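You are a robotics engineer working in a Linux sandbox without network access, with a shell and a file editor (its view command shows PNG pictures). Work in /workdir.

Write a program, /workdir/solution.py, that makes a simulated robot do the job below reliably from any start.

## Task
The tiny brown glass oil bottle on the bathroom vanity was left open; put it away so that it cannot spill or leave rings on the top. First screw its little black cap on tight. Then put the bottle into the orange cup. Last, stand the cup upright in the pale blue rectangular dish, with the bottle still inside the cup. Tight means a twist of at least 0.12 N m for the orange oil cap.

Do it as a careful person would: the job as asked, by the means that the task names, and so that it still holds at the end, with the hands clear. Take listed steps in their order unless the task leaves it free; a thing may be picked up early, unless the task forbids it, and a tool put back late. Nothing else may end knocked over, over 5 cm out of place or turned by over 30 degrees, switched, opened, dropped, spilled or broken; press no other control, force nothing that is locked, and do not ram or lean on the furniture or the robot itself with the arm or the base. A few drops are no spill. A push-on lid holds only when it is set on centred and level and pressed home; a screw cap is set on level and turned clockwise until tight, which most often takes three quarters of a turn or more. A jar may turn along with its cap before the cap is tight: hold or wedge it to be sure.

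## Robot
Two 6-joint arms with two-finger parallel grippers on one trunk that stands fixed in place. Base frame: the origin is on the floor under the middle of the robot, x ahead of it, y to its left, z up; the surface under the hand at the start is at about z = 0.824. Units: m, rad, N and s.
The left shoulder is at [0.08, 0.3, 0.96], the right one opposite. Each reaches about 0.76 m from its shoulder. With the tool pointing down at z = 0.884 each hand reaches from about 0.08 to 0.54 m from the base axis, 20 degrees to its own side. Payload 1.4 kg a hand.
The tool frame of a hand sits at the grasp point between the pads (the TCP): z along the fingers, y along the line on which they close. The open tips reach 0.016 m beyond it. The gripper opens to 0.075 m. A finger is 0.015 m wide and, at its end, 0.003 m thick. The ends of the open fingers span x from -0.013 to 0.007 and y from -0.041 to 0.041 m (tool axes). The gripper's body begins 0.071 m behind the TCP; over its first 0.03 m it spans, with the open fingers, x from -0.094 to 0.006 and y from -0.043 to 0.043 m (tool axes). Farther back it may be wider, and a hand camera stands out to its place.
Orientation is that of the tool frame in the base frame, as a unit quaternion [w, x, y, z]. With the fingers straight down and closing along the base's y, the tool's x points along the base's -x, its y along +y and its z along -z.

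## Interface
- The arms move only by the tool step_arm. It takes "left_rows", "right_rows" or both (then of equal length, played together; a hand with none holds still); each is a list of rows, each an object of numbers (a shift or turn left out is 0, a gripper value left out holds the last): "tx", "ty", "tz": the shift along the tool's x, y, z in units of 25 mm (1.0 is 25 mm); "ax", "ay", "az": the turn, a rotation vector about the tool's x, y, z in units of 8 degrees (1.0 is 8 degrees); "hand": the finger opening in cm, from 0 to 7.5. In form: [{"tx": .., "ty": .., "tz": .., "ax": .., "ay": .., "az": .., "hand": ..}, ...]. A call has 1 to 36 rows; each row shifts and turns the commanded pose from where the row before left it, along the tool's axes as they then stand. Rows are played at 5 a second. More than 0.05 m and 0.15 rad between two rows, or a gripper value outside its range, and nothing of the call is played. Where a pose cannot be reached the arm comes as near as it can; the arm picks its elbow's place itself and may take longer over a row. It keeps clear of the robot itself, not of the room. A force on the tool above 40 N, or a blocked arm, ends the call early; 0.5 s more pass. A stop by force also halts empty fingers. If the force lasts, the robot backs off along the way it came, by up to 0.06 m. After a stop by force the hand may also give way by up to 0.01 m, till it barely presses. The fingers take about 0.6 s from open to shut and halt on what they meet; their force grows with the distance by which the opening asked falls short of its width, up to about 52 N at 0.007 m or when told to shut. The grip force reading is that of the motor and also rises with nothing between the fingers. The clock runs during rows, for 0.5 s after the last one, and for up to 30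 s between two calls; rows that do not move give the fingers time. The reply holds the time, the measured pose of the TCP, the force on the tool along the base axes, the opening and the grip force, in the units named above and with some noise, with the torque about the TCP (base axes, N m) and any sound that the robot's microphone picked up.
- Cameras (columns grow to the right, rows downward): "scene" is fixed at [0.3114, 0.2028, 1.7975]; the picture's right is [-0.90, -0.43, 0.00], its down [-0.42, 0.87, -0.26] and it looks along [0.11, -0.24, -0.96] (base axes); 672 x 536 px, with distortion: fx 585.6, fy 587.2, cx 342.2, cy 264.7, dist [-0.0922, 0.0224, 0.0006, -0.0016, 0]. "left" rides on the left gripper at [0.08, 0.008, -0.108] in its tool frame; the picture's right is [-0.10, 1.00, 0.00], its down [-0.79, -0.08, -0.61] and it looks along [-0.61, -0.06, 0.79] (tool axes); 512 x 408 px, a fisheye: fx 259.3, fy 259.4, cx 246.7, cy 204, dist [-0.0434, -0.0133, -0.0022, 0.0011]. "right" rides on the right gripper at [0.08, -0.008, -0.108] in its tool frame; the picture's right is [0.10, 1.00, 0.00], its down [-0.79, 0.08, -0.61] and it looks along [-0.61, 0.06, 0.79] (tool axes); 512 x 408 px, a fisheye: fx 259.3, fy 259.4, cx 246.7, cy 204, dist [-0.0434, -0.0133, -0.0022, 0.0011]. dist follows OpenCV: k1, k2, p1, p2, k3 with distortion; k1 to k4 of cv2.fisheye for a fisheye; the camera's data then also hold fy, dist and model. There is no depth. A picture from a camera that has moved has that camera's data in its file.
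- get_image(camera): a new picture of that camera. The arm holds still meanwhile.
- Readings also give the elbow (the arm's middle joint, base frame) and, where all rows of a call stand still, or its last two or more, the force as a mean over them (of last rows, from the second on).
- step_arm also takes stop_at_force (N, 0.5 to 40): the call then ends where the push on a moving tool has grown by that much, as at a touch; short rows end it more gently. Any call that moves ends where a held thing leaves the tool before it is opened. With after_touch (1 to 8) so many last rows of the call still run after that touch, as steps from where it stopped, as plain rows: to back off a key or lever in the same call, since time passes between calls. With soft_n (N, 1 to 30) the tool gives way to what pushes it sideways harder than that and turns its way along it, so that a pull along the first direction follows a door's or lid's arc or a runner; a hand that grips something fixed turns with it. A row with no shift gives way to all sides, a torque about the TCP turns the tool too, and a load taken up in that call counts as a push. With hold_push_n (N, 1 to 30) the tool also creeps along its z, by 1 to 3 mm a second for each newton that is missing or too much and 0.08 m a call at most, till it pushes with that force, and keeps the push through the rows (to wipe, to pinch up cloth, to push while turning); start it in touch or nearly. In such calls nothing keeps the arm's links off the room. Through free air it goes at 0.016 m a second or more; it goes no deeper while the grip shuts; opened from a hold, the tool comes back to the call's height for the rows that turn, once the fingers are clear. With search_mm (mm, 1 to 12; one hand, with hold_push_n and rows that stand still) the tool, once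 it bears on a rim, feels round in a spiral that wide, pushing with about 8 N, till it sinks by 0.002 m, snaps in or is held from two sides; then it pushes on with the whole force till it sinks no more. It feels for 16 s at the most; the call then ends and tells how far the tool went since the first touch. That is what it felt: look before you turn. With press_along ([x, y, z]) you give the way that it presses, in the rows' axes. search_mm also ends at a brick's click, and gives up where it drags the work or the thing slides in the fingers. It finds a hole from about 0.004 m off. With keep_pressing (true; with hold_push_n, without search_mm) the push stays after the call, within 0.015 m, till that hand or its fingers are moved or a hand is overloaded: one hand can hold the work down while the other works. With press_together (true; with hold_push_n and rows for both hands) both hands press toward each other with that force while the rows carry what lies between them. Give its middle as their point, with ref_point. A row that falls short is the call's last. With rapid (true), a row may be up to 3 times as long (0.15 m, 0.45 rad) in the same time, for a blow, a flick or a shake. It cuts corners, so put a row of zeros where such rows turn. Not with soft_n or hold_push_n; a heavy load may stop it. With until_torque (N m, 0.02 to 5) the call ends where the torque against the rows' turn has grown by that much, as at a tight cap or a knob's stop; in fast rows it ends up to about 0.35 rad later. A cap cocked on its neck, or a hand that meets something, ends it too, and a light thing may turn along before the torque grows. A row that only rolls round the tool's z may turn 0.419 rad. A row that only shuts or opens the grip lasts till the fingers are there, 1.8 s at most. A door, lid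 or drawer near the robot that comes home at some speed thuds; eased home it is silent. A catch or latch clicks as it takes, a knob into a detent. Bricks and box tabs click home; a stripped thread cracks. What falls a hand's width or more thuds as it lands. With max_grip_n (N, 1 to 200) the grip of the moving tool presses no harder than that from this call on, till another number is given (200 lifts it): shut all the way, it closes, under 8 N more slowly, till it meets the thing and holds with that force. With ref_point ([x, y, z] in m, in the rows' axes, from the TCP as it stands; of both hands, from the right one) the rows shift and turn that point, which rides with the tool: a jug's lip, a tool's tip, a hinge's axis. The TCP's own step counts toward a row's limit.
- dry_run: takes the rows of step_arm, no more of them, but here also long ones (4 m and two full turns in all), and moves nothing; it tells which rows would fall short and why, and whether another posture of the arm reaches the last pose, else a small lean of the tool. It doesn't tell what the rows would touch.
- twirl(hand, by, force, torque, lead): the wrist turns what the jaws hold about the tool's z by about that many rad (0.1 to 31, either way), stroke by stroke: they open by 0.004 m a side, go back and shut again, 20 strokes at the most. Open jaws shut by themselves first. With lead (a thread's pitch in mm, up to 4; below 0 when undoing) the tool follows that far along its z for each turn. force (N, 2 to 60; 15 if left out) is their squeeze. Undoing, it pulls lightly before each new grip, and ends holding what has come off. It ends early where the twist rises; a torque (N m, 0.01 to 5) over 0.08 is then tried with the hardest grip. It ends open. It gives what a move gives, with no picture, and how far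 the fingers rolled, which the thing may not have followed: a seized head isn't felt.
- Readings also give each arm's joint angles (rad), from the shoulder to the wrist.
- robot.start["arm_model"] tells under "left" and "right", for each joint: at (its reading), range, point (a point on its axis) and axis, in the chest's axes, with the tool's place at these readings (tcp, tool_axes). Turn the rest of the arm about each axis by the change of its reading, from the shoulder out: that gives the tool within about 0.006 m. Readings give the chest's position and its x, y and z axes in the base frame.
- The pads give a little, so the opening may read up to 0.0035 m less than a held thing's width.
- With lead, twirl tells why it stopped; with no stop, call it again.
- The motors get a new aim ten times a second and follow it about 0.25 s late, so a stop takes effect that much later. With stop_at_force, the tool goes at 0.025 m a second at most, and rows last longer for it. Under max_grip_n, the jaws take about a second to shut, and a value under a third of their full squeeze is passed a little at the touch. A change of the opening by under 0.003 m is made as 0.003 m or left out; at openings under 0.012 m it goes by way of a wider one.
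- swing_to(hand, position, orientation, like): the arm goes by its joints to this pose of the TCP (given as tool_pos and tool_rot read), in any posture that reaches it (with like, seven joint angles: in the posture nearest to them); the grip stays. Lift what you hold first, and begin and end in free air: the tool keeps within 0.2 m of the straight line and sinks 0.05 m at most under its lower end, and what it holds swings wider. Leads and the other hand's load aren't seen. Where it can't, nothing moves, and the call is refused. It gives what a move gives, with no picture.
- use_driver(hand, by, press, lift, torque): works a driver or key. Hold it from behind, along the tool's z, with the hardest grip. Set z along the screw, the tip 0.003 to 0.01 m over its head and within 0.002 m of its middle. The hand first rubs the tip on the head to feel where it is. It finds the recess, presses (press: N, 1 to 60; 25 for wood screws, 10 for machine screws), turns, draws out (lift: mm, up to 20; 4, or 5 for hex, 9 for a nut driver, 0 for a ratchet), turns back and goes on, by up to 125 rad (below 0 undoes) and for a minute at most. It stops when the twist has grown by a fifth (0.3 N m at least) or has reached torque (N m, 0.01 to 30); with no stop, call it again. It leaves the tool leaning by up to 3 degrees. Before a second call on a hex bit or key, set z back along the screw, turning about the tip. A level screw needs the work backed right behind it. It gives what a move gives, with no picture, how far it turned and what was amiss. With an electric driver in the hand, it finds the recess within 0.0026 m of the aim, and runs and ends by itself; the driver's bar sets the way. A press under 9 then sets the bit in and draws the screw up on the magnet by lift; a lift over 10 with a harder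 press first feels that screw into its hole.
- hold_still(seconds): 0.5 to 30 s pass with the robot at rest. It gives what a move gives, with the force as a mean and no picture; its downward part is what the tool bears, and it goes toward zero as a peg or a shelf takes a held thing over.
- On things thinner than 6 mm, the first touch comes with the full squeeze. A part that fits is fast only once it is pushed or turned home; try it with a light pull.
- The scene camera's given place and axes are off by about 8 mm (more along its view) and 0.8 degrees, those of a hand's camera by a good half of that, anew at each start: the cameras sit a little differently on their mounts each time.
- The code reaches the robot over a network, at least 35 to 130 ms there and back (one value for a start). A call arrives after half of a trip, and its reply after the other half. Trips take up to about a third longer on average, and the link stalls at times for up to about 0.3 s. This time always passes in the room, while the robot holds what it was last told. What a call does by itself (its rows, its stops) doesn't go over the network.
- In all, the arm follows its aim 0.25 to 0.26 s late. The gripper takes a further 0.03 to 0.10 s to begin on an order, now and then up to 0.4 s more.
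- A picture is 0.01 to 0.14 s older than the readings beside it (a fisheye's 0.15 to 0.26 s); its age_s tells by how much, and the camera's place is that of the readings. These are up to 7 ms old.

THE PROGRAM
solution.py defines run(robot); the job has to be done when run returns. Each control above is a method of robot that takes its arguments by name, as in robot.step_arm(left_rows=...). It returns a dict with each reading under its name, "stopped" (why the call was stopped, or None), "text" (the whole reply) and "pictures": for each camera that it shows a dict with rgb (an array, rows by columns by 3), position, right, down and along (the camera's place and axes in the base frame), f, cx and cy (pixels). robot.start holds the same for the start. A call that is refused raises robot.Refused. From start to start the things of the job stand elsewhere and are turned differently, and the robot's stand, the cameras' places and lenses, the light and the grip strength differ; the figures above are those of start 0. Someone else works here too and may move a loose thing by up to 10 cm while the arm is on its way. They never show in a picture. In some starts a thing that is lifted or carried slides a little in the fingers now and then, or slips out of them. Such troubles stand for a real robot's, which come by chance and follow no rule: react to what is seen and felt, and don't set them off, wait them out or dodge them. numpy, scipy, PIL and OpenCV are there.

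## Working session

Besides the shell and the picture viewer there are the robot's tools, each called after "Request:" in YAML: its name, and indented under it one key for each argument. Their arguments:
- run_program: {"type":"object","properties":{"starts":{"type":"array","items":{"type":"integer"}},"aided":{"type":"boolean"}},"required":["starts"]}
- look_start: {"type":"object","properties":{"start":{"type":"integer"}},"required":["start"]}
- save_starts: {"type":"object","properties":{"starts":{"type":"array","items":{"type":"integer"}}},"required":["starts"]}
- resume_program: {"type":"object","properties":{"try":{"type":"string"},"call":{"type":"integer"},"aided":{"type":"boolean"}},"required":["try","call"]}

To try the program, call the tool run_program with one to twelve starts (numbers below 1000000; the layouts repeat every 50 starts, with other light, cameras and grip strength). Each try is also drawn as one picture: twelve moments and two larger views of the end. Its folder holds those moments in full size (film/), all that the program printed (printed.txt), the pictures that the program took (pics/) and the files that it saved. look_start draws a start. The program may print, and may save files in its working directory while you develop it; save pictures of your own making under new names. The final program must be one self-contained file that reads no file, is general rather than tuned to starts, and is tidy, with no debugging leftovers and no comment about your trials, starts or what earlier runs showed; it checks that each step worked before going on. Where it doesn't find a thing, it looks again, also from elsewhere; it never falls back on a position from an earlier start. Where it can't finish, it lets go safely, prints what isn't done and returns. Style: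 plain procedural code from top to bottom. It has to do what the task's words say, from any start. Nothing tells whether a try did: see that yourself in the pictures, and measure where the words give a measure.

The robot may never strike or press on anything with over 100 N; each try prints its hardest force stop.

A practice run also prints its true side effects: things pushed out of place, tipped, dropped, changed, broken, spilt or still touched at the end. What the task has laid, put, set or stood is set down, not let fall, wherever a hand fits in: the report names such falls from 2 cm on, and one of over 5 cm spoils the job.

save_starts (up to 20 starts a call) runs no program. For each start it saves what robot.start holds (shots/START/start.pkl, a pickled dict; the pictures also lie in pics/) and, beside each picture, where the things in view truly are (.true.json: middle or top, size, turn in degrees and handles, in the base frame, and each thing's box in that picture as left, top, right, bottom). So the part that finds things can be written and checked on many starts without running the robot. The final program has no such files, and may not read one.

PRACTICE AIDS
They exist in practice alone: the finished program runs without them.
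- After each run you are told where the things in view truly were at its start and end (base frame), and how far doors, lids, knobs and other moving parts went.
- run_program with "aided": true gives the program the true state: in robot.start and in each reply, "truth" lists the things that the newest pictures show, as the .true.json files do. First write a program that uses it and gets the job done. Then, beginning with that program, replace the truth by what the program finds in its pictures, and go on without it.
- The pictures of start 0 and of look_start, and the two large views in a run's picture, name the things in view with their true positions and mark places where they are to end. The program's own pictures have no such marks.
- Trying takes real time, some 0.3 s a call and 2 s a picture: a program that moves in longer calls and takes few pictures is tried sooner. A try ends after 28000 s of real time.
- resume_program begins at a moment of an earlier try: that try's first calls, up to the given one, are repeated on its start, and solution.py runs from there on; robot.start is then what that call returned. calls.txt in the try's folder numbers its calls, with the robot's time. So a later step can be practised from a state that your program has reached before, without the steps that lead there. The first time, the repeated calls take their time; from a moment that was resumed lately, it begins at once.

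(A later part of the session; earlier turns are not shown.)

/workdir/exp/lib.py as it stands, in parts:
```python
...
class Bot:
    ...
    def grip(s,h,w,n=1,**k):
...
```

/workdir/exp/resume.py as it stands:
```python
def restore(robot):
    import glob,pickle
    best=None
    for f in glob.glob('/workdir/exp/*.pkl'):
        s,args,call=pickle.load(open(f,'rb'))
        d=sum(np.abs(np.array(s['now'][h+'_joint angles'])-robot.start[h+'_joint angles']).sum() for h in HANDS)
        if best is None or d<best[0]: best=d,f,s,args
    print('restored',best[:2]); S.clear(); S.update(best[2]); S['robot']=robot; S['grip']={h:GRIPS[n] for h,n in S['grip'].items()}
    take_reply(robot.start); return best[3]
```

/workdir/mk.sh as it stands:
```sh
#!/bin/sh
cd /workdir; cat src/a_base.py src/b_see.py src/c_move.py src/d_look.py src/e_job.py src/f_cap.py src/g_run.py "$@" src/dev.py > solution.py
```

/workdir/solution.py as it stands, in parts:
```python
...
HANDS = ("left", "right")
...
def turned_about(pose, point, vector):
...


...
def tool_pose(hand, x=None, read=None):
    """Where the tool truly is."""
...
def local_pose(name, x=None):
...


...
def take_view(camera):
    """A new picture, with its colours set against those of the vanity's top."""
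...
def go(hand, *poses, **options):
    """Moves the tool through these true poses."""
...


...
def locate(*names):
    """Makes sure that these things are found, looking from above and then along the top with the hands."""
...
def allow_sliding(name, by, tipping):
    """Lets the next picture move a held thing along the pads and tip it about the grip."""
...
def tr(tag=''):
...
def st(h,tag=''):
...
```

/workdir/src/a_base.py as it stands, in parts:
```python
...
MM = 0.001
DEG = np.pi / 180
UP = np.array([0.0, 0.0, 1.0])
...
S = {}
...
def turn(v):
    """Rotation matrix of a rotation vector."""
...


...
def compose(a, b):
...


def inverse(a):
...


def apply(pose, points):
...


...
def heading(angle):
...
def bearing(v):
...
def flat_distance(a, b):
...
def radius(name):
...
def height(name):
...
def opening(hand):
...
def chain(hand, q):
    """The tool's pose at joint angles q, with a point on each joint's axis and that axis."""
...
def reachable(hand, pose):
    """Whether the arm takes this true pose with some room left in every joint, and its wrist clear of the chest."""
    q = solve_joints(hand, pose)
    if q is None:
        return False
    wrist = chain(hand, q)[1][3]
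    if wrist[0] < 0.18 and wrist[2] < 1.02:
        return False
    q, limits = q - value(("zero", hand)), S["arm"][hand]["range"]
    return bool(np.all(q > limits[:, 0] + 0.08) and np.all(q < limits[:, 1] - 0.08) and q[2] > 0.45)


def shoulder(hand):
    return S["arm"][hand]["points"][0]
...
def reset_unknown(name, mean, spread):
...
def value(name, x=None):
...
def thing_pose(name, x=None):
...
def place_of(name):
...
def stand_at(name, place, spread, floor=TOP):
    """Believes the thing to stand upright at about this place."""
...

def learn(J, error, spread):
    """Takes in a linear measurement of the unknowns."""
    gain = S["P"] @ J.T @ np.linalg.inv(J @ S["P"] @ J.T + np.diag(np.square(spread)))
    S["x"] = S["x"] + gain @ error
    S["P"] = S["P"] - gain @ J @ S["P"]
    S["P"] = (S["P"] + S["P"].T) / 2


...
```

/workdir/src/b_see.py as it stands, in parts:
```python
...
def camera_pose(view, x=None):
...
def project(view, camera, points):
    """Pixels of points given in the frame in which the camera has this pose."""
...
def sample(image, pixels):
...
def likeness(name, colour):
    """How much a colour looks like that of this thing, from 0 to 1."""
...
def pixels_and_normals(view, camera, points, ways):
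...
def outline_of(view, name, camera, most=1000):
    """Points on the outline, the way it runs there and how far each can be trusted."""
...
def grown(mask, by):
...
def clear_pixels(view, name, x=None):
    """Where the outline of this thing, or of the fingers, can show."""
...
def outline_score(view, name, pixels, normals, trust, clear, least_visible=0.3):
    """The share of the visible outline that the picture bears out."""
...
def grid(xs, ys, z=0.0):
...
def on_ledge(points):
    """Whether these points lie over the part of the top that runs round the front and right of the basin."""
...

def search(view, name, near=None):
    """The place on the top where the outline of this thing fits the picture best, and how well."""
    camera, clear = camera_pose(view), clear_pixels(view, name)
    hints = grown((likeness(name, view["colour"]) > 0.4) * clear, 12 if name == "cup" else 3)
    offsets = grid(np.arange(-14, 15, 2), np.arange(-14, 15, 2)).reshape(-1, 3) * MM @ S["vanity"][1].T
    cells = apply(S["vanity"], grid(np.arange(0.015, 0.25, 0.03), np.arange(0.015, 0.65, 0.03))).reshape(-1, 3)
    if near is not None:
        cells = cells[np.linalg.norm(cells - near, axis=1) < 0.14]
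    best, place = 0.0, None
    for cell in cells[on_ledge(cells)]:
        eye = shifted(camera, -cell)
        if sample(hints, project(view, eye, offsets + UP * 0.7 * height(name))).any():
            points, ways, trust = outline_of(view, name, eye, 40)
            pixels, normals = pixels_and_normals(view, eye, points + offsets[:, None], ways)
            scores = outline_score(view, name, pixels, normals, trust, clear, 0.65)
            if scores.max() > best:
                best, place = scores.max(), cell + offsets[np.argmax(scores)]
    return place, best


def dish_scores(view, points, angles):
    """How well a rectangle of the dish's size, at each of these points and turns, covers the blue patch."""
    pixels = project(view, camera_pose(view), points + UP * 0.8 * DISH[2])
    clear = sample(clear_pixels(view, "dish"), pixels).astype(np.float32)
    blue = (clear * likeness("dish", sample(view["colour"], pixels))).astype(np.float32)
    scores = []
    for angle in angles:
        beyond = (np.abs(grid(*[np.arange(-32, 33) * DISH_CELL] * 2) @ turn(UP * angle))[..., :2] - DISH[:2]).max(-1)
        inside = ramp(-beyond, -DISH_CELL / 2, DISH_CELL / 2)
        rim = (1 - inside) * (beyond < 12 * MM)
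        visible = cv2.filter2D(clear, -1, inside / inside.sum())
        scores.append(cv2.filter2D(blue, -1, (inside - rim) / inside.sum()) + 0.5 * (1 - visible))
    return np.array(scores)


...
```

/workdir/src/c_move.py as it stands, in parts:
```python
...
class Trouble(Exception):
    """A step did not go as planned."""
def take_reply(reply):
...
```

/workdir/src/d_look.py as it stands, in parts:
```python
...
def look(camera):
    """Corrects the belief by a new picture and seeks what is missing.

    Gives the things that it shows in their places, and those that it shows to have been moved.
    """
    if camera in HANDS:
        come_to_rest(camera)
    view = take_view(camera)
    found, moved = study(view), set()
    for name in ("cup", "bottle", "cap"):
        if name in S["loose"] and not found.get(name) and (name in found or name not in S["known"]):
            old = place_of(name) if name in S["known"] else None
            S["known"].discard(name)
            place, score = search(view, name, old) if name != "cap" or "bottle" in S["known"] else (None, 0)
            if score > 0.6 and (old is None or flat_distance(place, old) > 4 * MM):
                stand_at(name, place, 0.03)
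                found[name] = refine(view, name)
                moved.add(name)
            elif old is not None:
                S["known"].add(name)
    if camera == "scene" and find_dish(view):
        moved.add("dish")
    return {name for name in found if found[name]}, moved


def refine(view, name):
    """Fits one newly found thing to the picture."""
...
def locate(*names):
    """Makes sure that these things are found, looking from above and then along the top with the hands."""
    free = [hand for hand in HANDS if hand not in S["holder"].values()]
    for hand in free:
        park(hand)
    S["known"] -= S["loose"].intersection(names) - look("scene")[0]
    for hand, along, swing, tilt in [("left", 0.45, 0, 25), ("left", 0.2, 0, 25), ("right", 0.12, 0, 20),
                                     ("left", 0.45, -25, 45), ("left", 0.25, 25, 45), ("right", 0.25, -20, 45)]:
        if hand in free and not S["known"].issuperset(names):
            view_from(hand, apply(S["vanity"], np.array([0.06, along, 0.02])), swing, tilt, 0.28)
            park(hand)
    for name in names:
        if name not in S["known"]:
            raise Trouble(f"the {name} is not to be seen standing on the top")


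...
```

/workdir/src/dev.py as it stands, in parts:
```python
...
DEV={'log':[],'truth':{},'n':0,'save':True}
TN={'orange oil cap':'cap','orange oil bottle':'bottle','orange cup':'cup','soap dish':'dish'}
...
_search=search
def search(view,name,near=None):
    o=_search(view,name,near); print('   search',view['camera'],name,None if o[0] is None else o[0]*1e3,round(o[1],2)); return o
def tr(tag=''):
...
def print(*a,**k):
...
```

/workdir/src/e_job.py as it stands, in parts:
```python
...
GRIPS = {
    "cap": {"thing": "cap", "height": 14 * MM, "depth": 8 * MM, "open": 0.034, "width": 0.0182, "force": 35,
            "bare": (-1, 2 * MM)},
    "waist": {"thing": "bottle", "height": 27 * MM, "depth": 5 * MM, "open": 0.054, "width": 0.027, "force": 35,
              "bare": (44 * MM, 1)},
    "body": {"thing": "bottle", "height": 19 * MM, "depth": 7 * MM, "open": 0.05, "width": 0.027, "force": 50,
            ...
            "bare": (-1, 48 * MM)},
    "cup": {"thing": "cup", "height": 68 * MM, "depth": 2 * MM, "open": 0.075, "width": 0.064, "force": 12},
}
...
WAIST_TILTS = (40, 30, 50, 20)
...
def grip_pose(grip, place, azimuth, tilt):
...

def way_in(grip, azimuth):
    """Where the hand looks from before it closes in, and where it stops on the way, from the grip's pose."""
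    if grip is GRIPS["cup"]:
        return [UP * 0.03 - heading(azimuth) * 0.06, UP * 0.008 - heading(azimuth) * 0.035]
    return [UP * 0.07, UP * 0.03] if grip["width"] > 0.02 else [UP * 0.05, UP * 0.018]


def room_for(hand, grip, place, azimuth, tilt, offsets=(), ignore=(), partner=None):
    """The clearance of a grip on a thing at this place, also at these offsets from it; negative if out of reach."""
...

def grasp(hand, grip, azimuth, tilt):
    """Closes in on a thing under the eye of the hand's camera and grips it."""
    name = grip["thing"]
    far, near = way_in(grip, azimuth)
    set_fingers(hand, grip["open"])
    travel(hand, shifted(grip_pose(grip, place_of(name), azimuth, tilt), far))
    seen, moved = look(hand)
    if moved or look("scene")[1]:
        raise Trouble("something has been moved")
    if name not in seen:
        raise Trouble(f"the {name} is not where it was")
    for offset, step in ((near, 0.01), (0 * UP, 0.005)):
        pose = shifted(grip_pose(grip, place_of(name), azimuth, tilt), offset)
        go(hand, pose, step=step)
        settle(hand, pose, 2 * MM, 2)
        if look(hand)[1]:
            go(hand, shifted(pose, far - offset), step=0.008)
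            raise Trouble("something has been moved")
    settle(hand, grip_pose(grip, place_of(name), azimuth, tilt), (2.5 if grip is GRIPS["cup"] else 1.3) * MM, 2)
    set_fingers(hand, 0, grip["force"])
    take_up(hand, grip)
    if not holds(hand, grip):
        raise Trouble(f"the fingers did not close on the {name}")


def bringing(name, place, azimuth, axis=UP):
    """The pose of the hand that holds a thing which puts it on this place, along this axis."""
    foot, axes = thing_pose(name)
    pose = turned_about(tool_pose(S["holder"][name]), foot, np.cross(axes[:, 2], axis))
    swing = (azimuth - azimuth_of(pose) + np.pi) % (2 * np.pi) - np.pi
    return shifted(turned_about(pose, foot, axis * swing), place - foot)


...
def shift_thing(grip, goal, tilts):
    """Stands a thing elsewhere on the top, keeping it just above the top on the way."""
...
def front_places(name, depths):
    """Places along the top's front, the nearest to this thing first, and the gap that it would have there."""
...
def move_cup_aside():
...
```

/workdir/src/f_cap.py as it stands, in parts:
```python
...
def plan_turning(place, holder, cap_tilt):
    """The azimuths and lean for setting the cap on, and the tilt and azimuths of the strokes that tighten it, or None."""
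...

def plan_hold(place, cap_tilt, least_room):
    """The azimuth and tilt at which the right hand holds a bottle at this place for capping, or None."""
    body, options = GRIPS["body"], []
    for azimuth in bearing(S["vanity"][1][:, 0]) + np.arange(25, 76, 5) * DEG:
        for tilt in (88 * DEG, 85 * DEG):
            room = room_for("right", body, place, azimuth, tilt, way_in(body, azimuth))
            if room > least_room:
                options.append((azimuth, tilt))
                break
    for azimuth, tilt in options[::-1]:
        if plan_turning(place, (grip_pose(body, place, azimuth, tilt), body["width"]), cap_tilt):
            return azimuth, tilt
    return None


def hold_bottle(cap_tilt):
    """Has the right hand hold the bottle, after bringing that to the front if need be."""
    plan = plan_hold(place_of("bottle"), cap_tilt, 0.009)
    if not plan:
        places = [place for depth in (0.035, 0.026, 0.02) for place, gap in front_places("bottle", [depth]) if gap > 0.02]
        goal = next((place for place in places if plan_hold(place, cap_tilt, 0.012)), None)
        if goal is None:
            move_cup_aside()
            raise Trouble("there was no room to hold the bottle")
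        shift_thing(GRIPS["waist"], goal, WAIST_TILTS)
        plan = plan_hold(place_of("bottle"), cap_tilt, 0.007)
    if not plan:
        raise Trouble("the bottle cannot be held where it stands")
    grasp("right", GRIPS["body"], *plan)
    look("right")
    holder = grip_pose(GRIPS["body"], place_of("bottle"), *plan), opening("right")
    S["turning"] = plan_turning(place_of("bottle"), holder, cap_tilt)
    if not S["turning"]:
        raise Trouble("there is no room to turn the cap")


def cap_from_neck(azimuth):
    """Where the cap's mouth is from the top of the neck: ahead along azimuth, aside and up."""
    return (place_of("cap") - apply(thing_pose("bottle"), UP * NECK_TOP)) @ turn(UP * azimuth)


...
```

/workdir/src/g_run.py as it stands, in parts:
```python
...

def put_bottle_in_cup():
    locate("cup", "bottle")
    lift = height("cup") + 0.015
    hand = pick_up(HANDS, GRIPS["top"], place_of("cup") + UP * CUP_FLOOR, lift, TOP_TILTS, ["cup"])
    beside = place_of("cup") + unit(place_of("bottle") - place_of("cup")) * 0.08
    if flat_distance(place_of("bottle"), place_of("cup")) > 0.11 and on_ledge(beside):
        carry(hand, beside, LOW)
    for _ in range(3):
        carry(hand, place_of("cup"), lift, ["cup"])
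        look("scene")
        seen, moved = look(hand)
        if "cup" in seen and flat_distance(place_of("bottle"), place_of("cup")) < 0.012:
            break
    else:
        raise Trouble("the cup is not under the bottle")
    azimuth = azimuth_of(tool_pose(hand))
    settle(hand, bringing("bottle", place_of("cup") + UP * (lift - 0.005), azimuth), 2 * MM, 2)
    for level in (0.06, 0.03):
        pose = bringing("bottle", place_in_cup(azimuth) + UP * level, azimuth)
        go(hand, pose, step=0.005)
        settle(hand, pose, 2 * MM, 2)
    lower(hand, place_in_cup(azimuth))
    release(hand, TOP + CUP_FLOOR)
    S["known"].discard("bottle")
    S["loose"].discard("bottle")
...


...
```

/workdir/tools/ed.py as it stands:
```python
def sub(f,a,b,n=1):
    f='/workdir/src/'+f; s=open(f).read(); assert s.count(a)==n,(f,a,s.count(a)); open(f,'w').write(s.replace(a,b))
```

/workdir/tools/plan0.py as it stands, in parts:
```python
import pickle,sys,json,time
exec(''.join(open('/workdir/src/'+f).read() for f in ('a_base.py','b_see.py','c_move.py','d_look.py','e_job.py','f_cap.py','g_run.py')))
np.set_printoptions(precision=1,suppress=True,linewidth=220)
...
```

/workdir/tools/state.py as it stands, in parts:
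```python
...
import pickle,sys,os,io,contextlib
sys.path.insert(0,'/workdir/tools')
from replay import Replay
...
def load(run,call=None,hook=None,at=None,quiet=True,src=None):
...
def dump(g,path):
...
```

View /workdir/view/m.png

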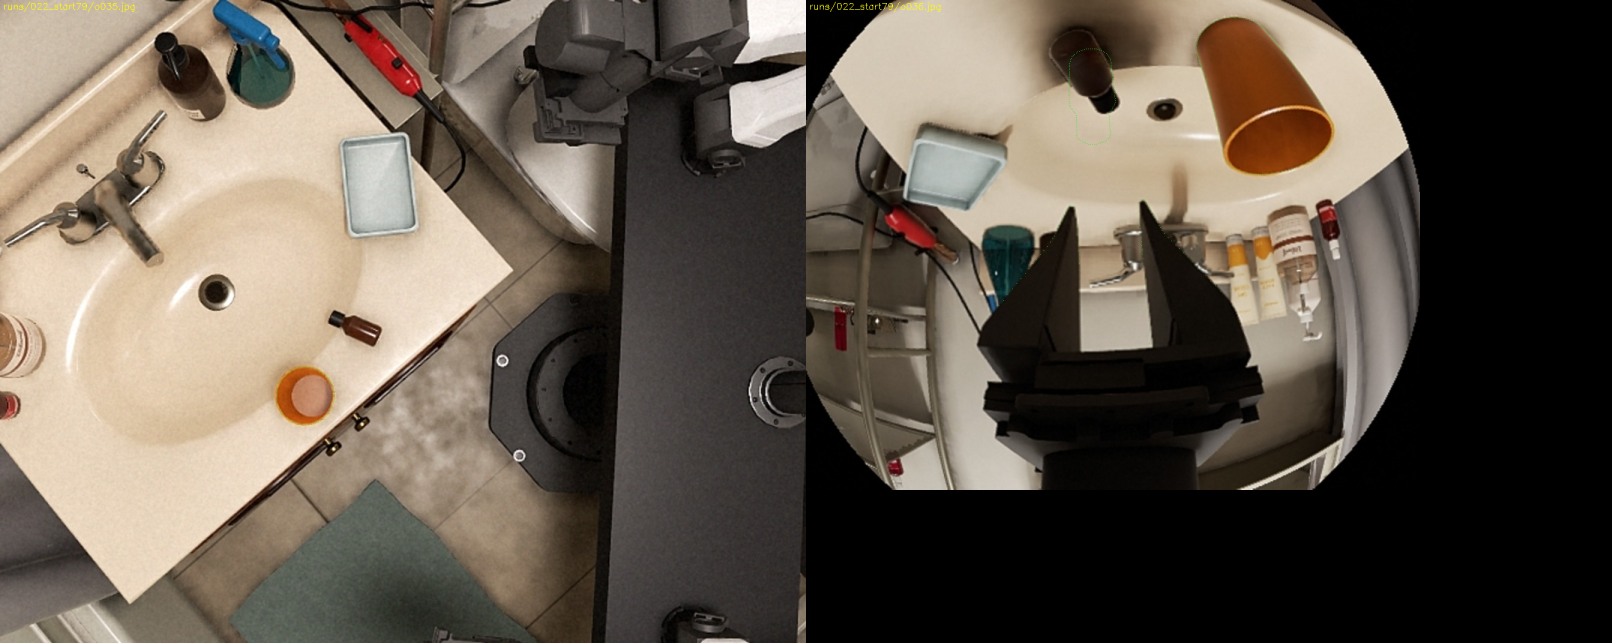

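```bash
cd /workdir; cat > /tmp/d.py <<'E'
import sys; sys.path.insert(0,'/workdir/tools')
from state import *
g=load('022_start79',at=('put_bottle_in_cup',1),call=196)
E
cat > /tmp/d.py <<'E'
import sys; sys.path.insert(0,'/workdir/tools')
from state import *
g=load('022_start79',call=196)
print(g['S']['known'],g['S']['loose'],g['S']['done'],g['S']['grip'])
dump(g,'/workdir/exp/022_start79.pkl')
E
python3 /tmp/d.py
python3 - <<'E'
import sys; sys.path.insert(0,'/workdir/tools')
from ed import sub
sub('a_base.py','''    wrist = chain(hand, q)[1][3]
    if wrist[0] < 0.18 and wrist[2] < 1.02:
        return False
    q, limits = q - value(("zero", hand)), S["arm"][hand]["range"]
''','''    q, limits = q - value(("zero", hand)), S["arm"][hand]["range"]
    wrist = chain(hand, q)[1][3]
    if wrist[0] < 0.188 and wrist[2] < 1.02:
        return False
''')
sub('a_base.py','''def learn(J''','''def lay_at(name, pose):
    """Believes the thing to lie on its side at about this pose."""
    S["holder"][name], S["axes"][name] = None, pose[1]
    reset_unknown(name, [*pose[0], 0, 0, 0], [0.03, 0.03, 1.5 * MM, 3 * DEG, 3 * DEG, 10 * DEG])
    S["known"].add(name)


def lean_of(name):
    return np.arccos(np.clip(thing_pose(name)[1][2, 2], -1, 1))


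def learn(J''')
s=open('/workdir/src/b_see.py').read()
a=s.index('def search('); b=s.index('def dish_scores')
s=s[:a]+'''def search(view, name, rests, near=None):
    """How well the outline of this thing fits the picture at best, and where on the top, in one of these poses of rest."""
    camera, clear = camera_pose(view), clear_pixels(view, name)
    hints = grown((likeness(name, view["colour"]) > 0.4) * clear, 12 if name == "cup" else 3)
    offsets = grid(np.arange(-14, 15, 2), np.arange(-14, 15, 2)).reshape(-1, 3) * MM @ S["vanity"][1].T
    cells = apply(S["vanity"], grid(np.arange(0.015, 0.25, 0.03), np.arange(0.015, 0.65, 0.03))).reshape(-1, 3)
    if near is not None:
        cells = cells[np.linalg.norm(cells - near, axis=1) < 0.14]
    best = 0.0, None
    for pose in (shifted(rest, cell) for cell in cells[on_ledge(cells)] for rest in rests):
        if sample(hints, project(view, camera, apply(pose, UP * 0.7 * height(name)) + offsets)).any():
            eye = compose(inverse(pose), camera)
            points, ways, trust = outline_of(view, name, eye, 40)
            pixels, normals = pixels_and_normals(view, eye, points + (offsets @ pose[1])[:, None], ways)
            scores = outline_score(view, name, pixels, normals, trust, clear, 0.65)
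            if scores.max() > best[0]:
                best = scores.max(), shifted(pose, offsets[np.argmax(scores)])
    return best


def find_thing(view, name, near):
    """The pose in which the picture shows this thing, or None. The capped bottle may also have fallen over."""
    score, pose = search(view, name, [(0 * UP, np.eye(3))], near)
    if name == "bottle" and "cap on" in S["done"] and score < 0.85:
        lying = [(UP * radius(name) - heading(angle) * 0.7 * height(name), turn(UP * angle) @ turn([0, np.pi / 2, 0]))
                 for angle in np.arange(0, 360, 15) * DEG]
        other_score, other = search(view, name, lying, near)
        if other_score > score + 0.1:
            score, pose = other_score, other
    return pose if score > 0.6 else None


'''+s[b:]
open('/workdir/src/b_see.py','w').write(s)
sub('d_look.py','''            place, score = search(view, name, old) if name != "cap" or "bottle" in S["known"] else (None, 0)
            if score > 0.6 and (old is None or flat_distance(place, old) > 4 * MM):
                stand_at(name, place, 0.03)
                found[name] = refine(view, name)
''','''            pose = find_thing(view, name, old) if name != "cap" or "bottle" in S["known"] else None
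            if pose and (old is None or flat_distance(pose[0], old) > 4 * MM):
                if pose[1][2, 2] > 0.5:
                    stand_at(name, pose[0], 0.03)
                else:
                    lay_at(name, pose)
                found[name] = refine(view, name)
''')
sub('d_look.py','is not to be seen standing on the top','is not to be seen on the top')
sub('dev.py','''def search(view,name,near=None):
    o=_search(view,name,near); print('   search',view['camera'],name,None if o[0] is None else o[0]*1e3,round(o[1],2)); return o''','''def search(view,name,rests,near=None):
    t=_time.process_time(); o=_search(view,name,rests,near); print('   search',view['camera'],name,len(rests),o[1] and (o[1][0]*1e3,o[1][1][:,2]),round(o[0],2),f'{_time.process_time()-t:.1f}s'); return o''')
# grips
sub('e_job.py','''    "cup": {"thing"''','''    "swivel": {"thing": "bottle", "height": 60 * MM, "depth": 9 * MM, "open": 0.04, "width": 0.0182, "force": 2,
               "bare": (-1, 48 * MM)},
    "cup": {"thing"''')
sub('e_job.py','''def way_in(''','''def place_for(grip):
    """Where a thing is for this grip: one that lies counts as standing under the part that is gripped."""
    return apply(thing_pose(grip["thing"]), UP * grip["height"]) - UP * grip["height"]


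def way_in(''')
s=open('/workdir/src/e_job.py').read()
a=s.index('def grasp('); b=s.index('def bringing')
s=s[:a]+s[a:b].replace('place_of(name)','place_for(grip)').replace('''    if name not in seen:
''','''    if name not in seen:
        S["known"].discard(name)
''')+s[b:]
open('/workdir/src/e_job.py','w').write(s)
# holding plan
s=open('/workdir/src/f_cap.py').read()
a=s.index('def plan_hold('); b=s.index('def cap_from_neck')
s=s[:a]+'''def plan_hold(place, cap_tilt, least_room):
    """The azimuth and tilt at which the right hand holds a bottle at this place, and the plan of turning, or None."""
    body = GRIPS["body"]
    for tilts in ((88, 85), (81,)):
        for azimuth in bearing(S["vanity"][1][:, 0]) + np.arange(75, 24, -5) * DEG:
            tilt = next((tilt for tilt in np.array(tilts) * DEG
                         if room_for("right", body, place, azimuth, tilt, way_in(body, azimuth)) > least_room), None)
            turning = tilt and plan_turning(place, (grip_pose(body, place, azimuth, tilt), body["width"]), cap_tilt)
            if turning:
                return azimuth, tilt, turning
    return None


def place_to_hold(cap_tilt):
    """The nearest place along the front at which the bottle can be held, also if it ends a little off, or None."""
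    misses = np.array([[0, 0, 0], [5, 5, 0], [5, -5, 0]]) * MM @ S["vanity"][1].T
    for depth in (0.035, 0.026, 0.02):
        for place, gap in front_places("bottle", [depth]):
            if gap > 0.02 and all(plan_hold(place + miss, cap_tilt, 0.01) for miss in misses):
                return place
    return None


def hold_bottle(cap_tilt):
    """Has the right hand hold the bottle, after bringing that to the front if need be."""
    plan = plan_hold(place_of("bottle"), cap_tilt, 0.009)
    if not plan:
        goal = place_to_hold(cap_tilt)
        if goal is None:
            move_cup_aside()
            raise Trouble("there was no room to hold the bottle")
        shift_thing(GRIPS["waist"], goal, WAIST_TILTS)
        plan = plan_hold(place_of("bottle"), cap_tilt, 0.007)
    if not plan:
        raise Trouble("the bottle cannot be held where it stands")
    azimuth, tilt, turning = plan
    grasp("right", GRIPS["body"], azimuth, tilt)
    look("right")
    holder = grip_pose(GRIPS["body"], place_of("bottle"), azimuth, tilt), opening("right")
    S["turning"] = plan_turning(place_of("bottle"), holder, cap_tilt) or turning


'''+s[b:]
open('/workdir/src/f_cap.py','w').write(s)
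E
cat > /tmp/l.py <<'E'
exec(open('/workdir/tools/plan0.py').read()); exec(open('/workdir/src/dev.py').read()); exec(open('/workdir/exp/resume.py').read())
import os; os.chdir('/tmp/rp')
log=pickle.load(open('/workdir/runs/022_start79/log.pkl','rb'))
class R:
    start=log[196][2]
    def get_image(s,camera): return s.p
r=R(); restore(r); DEV['truth']={TN[t['name']]:t for t in log[196][2]['truth']}
def come_to_rest(h): pass
for i in range(197,210):
    n,k,x=log[i]
    if n=='step_arm': take_reply(x)
    else: r.p=x; print(i,look(k['camera']), 'bottle' in S['known'] and (place_of('bottle')*1e3, thing_pose('bottle')[1][:,2]*100))
E
python3 /tmp/l.py
```

```text
{'cup'} {'cup', 'bottle'} {'things found', 'cap on', 'cap tight'} {}
/workdir/exp/022_start79.pkl call 196
restored (np.float64(0.0), '/workdir/exp/022_start79.pkl')
 pic1 scene cup:1.00/1.00 |   cup[-7.3 -5.3 -0.5]t0/0 0.1s
   search scene bottle 1 (array([482.65, -49.84, 829.  ]), array([0., 0., 1.])) 0.68 0.1s
   search scene bottle 24 (array([453.28, -42.41, 842.6 ]), array([ 0.97, -0.26,  0.  ])) 0.9 3.7s
197 ({'cup', 'bottle'}, {'bottle'}) (array([453.17, -38.68, 842.54]), array([ 93.32, -35.94,   0.21]))
 pic2 left fingers:0.75/1.00 cup:0.88/1.00 bottle:0.79/1.00 |  bottle[-9.3 -4.5  0.4]t89/90 cup[-7.3 -5.3 -0.4]t0/0 0.2s
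201 ({'fingers', 'cup', 'bottle'}, set()) (array([453.23, -37.92, 841.8 ]), array([ 93.28, -35.98,   1.9 ]))
 pic3 scene cup:0.98/0.62 |  bottle[-9.3 -4.5  0.4]t89/90 cup[-7.3 -5.3 -0.4]t0/0 0.1s
202 ({'cup'}, set()) (array([453.23, -37.92, 841.8 ]), array([ 93.28, -35.98,   1.9 ]))
 pic4 scene cup:1.00/1.00 bottle:1.00/1.00 |  bottle[-9.2 -4.6  0.2]t89/90 cup[-7.3 -5.3 -0.4]t0/0 0.1s
204 ({'cup', 'bottle'}, set()) (array([453.3 , -38.03, 841.68]), array([ 93.29, -35.97,   1.93]))
 pic5 left fingers:0.73/1.00 cup:0.90/1.00 bottle:0.79/1.00 |  bottle[-9.1 -4.7  0. ]t89/90 cup[-7.3 -5.3 -0.4]t0/0 0.2s
208 ({'fingers', 'cup', 'bottle'}, set()) (array([453.43, -38.06, 841.4 ]), array([ 93.24, -36.07,   2.05]))
 pic6 scene cup:0.98/0.60 |  bottle[-9.1 -4.7  0. ]t89/90 cup[-7.3 -5.3 -0.4]t0/0 0.1s
209 ({'cup'}, set()) (array([453.43, -38.05, 841.4 ]), array([ 93.25, -36.07,   2.05]))
```

```bash
cd /workdir; python3 - <<'E'
import sys; sys.path.insert(0,'/workdir/tools')
from ed import sub
sub('g_run.py','''def put_bottle_in_cup():
    locate("cup", "bottle")
''','''def swing_in_fingers(name, angle):
    """Believes a held thing to have swung about the line between the pads."""
    pivot = UP * S["grip"][S["holder"][name]]["depth"]
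    foot, S["axes"][name] = turned_about(local_pose(name), pivot, [0, angle, 0])
    S["x"][S["slot"][name]] = np.r_[foot, 0, 0, 0]


def stand_bottle_up():
    """Lifts the lying bottle by its cap, so lightly that it swings down between the pads, and stands it on the top."""
    grip, (foot, axes) = GRIPS["swivel"], thing_pose("bottle")
    edge, cap = foot - UP * radius("bottle"), apply((foot, axes), UP * grip["height"])
    arc = [turned_about((cap, axes), edge, np.cross(axes[:, 2], UP) * angle)[0] - cap + UP * 0.004 * angle
           for angle in np.linspace(0, np.pi / 2, 7)[1:]]
    plans = ((hand, azimuth, tilt) for tilt in np.array([25, 35, 15, 45]) * DEG for hand in HANDS
             for azimuth in (bearing(axes[:, 2]), bearing(-axes[:, 2]))
             if room_for(hand, grip, place_for(grip), azimuth, tilt, way_in(grip, azimuth) + arc[1::2]) > 0.005)
    hand, azimuth, tilt = next(plans, (None, 0, 0))
    if not hand:
        raise Trouble("the bottle lies out of reach")
    grasp(hand, grip, azimuth, tilt)
    start = tool_pose(hand)
    go(hand, *[shifted(start, offset) for offset in arc], step=0.006)
    ease(hand, 0 * UP)
    set_fingers(hand, 0, GRIPS["top"]["force"])
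    axis = local_pose("bottle")[1][:, 2]
    swing_in_fingers("bottle", np.cross(axis, tool_pose(hand)[1][2])[1] * np.pi / 2)
    return hand


def put_bottle_in_cup():
    locate("cup", "bottle")
''')
E
cat > exp/x9.py <<'E'
def x9():
    locate("cup","bottle"); tr('lying')
    global ease,set_fingers
    e0,s0=ease,set_fingers
    def e(h,*a):
        if h in S['grip']: st(h); tr('before ease')
        e0(h,*a)
        if h in S['grip']: st(h); tr('after ease')
    def s(h,w,f=None):
        if f==42:
            take_view(h); take_view('scene'); tr('pics'); e(h,0*UP); s0(h,0,1); tr('1N'); e(h,0*UP)
        s0(h,w,f); st(h); tr('fingers')
    ease,set_fingers=e,s
    h=stand_bottle_up()
    ease,set_fingers=e0,s0
    take_view(h); allow_sliding('bottle',.002,10*DEG); print(look(h)); tr(); look('scene')
E
cat > /tmp/tail.py <<'E'
def _run(robot):
    restore(robot); x9()
E
./mk.sh exp/resume.py exp/x9.py; cat /tmp/tail.py >> solution.py; python3 -c "import ast;ast.parse(open('/workdir/solution.py').read())"
```

```text
(no output)
```

Request:
resume_program:
  try: "022_start79"
  call: 196
  aided: true

```text
start 79: the program ran to its end; ended at 461 s after 30 calls; force stops 0; side effects: orange oil/cap is still touched; picture: runs/023_start79/film.png
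truly, at the start (base frame, m): orange oil bottle middle [0.459, -0.013, 0.858], turned -84.0 degrees; orange cup middle [0.541, 0.043, 0.872], turned 32.0 degrees; soap dish middle [0.477, -0.228, 0.839], turned -80.0 degrees; curling iron middle [0.508, -0.426, 0.843], turned -45.0 degrees; hair dryer cord middle [0.432, -0.472, 0.927]; coil hair tie middle [0.401, -0.465, 0.974], turned 35.0 degrees; curling iron clamp middle [0.542, -0.46, 0.861], turned to -0.0 degrees (shut 0.0, open 20.0); curling iron cord middle [0.525, -0.377, 0.719]; water spray trigger middle [0.607, -0.345, 0.96], turned to -0.0 degrees (shut 0.0, open 22.0); glass ring dish middle [0.453, -0.516, 0.985], turned -45.0 degrees; water spray bottle middle [0.636, -0.362, 0.917], turned -120.0 degrees; orange oil cap middle [0.643, 0.134, 0.837], turned -45.0 degrees; toilet flush lever middle [0.439, -0.553, 0.728], turned to -0.0 degrees (shut 0.0, open 32.0); coil hair tie middle [0.503, -0.574, 0.974], turned -45.0 degrees; beard wash bottle middle [0.716, -0.33, 0.899], turned -155.0 degrees; beard wash pump middle [0.713, -0.324, 0.997], slid to -0.0 (shut 0.0, open 0.014)
truly, at the end (base frame, m): orange oil bottle middle [0.425, -0.025, 0.87], turned 51.0 degrees; orange cup middle [0.541, 0.043, 0.872], turned 32.0 degrees; soap dish middle [0.477, -0.228, 0.839], turned -80.0 degrees; orange oil cap middle [0.445, -0.032, 0.889], turned -2.0 degrees; sink stopper middle [0.704, -0.093, 0.711], slid to 0.0 (shut 0.0, open 0.006); curling iron switch middle [0.465, -0.383, 0.866], slid to 0.0 (shut 0.0, open 0.012); water spray trigger middle [0.607, -0.345, 0.96], turned to -0.0 degrees (shut 0.0, open 22.0); water spray bottle middle [0.636, -0.362, 0.917], turned -120.0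 degrees; cold sink handle middle [0.776, -0.233, 0.888], turned to 0.0 degrees (shut 0.0, open 70.0); curling iron cord middle [0.525, -0.377, 0.719]; curling iron middle [0.508, -0.426, 0.843], turned -45.0 degrees; beard wash bottle middle [0.716, -0.33, 0.899], turned -155.0 degrees; beard wash pump middle [0.713, -0.324, 0.997], slid to -0.0 (shut 0.0, open 0.014); hot sink handle middle [0.862, -0.146, 0.888], turned to 0.0 degrees (shut 0.0, open 70.0); pop-up drain rod middle [0.842, -0.213, 0.879], slid to -0.0 (shut 0.0, open 0.02); curling iron clamp middle [0.542, -0.46, 0.861], turned to -0.0 degrees (shut 0.0, open 20.0)
truly, parts that move: curling iron clamp turns from 0 (shut) to 20 (open) degrees: -0 at the start, -0 to -0 on the way, -0 at the end; water spray trigger turns from 0 (shut) to 22 (open) degrees: -0 at the start, -0 to -0 on the way, -0 at the end; toilet flush lever turns from 0 (shut) to 32 (open) degrees: -0 at the start, -0 to -0 on the way, -0 at the end; beard wash pump slides from 0 (shut) to 14 (open) mm: -0 at the start, -0 to -0 on the way, -0 at the end; sink stopper slides from 0 (shut) to 6 (open) mm: 0 at the start, 0 to 0 on the way, 0 at the end; cold sink handle turns from 0 (shut) to 70 (open) degrees: 0 at the start, 0 to 0 on the way, 0 at the end; hot sink handle turns from 0 (shut) to 70 (open) degrees: 0 at the start, 0 to 0 on the way, 0 at the end; pop-up drain rod slides from 0 (shut) to 20 (open) mm: -0 at the start, -0 to -0 on the way, -0 at the end
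restored (np.float64(0.0), '/workdir/exp/022_start79.pkl')
```

```bash
cd /workdir; wc -l src/*.py; cat runs/023_start79/dev.txt | tail -60
```

```text
  383 src/a_base.py
  437 src/b_see.py
  226 src/c_move.py
   92 src/d_look.py
   85 src/dev.py
  219 src/e_job.py
  214 src/f_cap.py
  180 src/g_run.py
 1836 total
restored (np.float64(0.0), '/workdir/exp/022_start79.pkl')
> locate ['cup', 'bottle'] call 0 t=406
 pic1 scene cup:1.00/1.00 |   cup[-7.3 -5.3 -0.5]t0/0 0.1s
   search scene bottle 1 (array([482.65, -49.84, 829.  ]), array([0., 0., 1.])) 0.68 0.1s
   search scene bottle 24 (array([453.28, -42.41, 842.6 ]), array([ 0.97, -0.26,  0.  ])) 0.91 4.0s
  T lying 405.7 cap[517, -54, 842]y70t90 bottle[490, -44, 842]y70t90 cup[541, 43, 872]y32t0
> grasp ['right', 'swivel', -0.367, 0.436] call 1 t=406
    right p [ 239.87 -288.22  985.01] lag [ 9.16 -0.78  3.44 -0.11  0.49  1.61] F [0.1, 0.6, 0.1] T [0.01, 0.02, 0.02] w 0.0403 0.0
  T fingers 411.9 cap[517, -54, 842]y70t90 bottle[490, -44, 842]y70t90 cup[541, 43, 872]y32t0
 pic2 right fingers:0.96/1.00 cup:0.98/1.00 bottle:0.85/1.00 |  bottle[-11.   -5.9  -0.3]t89/90 cup[-8.  -6.5 -0.5]t0/0 0.1s
 pic3 scene cup:0.98/0.65 |  bottle[-11.1  -5.9  -0.3]t89/90 cup[-8.  -6.4 -0.5]t0/0 0.1s
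 pic4 right fingers:0.97/1.00 cup:0.91/1.00 bottle:0.76/1.00 |  bottle[-11.1  -6.2  -0.3]t89/90 cup[-8.3 -7.  -0.5]t0/0 0.1s
 pic5 right fingers:0.96/1.00 cup:0.89/0.92 bottle:0.82/0.99 |  bottle[-11.3  -6.    0.1]t89/90 cup[-8.2 -6.8 -0.5]t0/0 0.1s
    right p [503.93 -60.08 852.05] lag [-0.49 -0.2  -1.37 -0.09  0.04  0.  ] F [-0.5, 0.1, -0.7] T [0.01, 0.0, -0.05] w 0.0187 2.3
  T fingers 442.2 cap[517, -55, 842]y69t90 bottle[490, -45, 842]y69t90 cup[541, 43, 872]y32t0
    right p [503.94 -60.08 852.05] lag [-0.49 -0.2  -1.37 -0.09  0.04  0.  ] F [-0.5, 0.1, -0.7] T [0.01, 0.0, -0.05] w 0.0187 2.3
  T  442.2 cap[517, -55, 842]y69t90 bottle[490, -45, 842]y69t90 cup[541, 43, 872]y32t0
    right p [435.62 -37.08 898.3 ] lag [-0.16  2.01  6.66  0.5  -0.68 -0.07] F [7.9, 7.1, 0.3] T [-0.08, -0.03, 0.06] w 0.0182 4.2
  T before ease 446.7 cap[447, -33, 884]y-2t49 bottle[427, -26, 866]y51t49 cup[541, 43, 872]y32t0
    right p [433.68 -34.29 902.54] lag [ 0.84 -0.19  1.96  0.14 -0.03 -0.17] F [0.0, 0.5, -0.1] T [0.03, -0.05, 0.02] w 0.0182 4.1
  T after ease 450.2 cap[447, -32, 890]y-2t49 bottle[426, -25, 871]y51t49 cup[541, 43, 872]y32t0
  T pics 450.2 cap[447, -32, 890]y-2t49 bottle[426, -25, 871]y51t49 cup[541, 43, 872]y32t0
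    right p [432.88 -34.71 902.93] lag [ 0.84 -0.19  1.96  0.14 -0.03 -0.17] F [0.0, 0.5, -0.1] T [0.03, -0.05, 0.02] w 0.0182 4.1
  T before ease 450.2 cap[447, -32, 890]y-2t49 bottle[426, -25, 871]y51t49 cup[541, 43, 872]y32t0
    right p [433.62 -34.58 902.46] lag [ 0.94  0.11  2.06  0.17 -0.03 -0.28] F [-1.0, -0.2, -0.1] T [-0.03, 0.0, 0.0] w 0.0182 4.2
  T after ease 453.8 cap[446, -31, 890]y-1t49 bottle[426, -24, 871]y51t49 cup[541, 43, 872]y32t0
  T 1N 455.1 cap[446, -31, 890]y-1t49 bottle[426, -24, 871]y51t49 cup[541, 43, 872]y32t0
    right p [433.63 -34.58 902.56] lag [ 0.94  0.11  1.96  0.17 -0.03 -0.28] F [2.0, 0.1, -0.1] T [0.0, 0.02, 0.04] w 0.0182 4.0
  T before ease 455.1 cap[446, -31, 890]y-1t49 bottle[426, -24, 871]y51t49 cup[541, 43, 872]y32t0
    right p [432.51 -35.98 902.02] lag [ 1.94  1.61  2.66  0.35 -0.31 -0.24] F [-0.6, -1.9, -1.0] T [-0.02, 0.02, -0.02] w 0.0182 3.9
  T after ease 458.5 cap[445, -32, 889]y-2t49 bottle[425, -25, 870]y51t49 cup[541, 43, 872]y32t0
    right p [432.52 -35.88 902.02] lag [ 1.94  1.51  2.66  0.35 -0.31 -0.24] F [-0.8, -0.5, -0.9] T [-0.04, -0.01, -0.02] w 0.0177 37.6
  T fingers 459.7 cap[445, -32, 889]y-2t49 bottle[425, -25, 870]y51t49 cup[541, 43, 872]y32t0
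 pic6 right fingers:0.90/0.87 cup:0.93/0.92 bottle:0.66/0.51 |  bottle[  2.8  -9.3 -10.2]t14/49 cup[-8.2 -6.9 -0.5]t0/0 0.4s
({'fingers', 'bottle', 'cup'}, set())
  T  460.6 cap[445, -32, 889]y-2t49 bottle[425, -25, 870]y51t49 cup[541, 43, 872]y32t0
 pic7 scene cup:0.90/1.00 |  bottle[  2.8  -9.3 -10.2]t14/49 cup[-8.2 -6.9 -0.5]t0/0 0.1s
```

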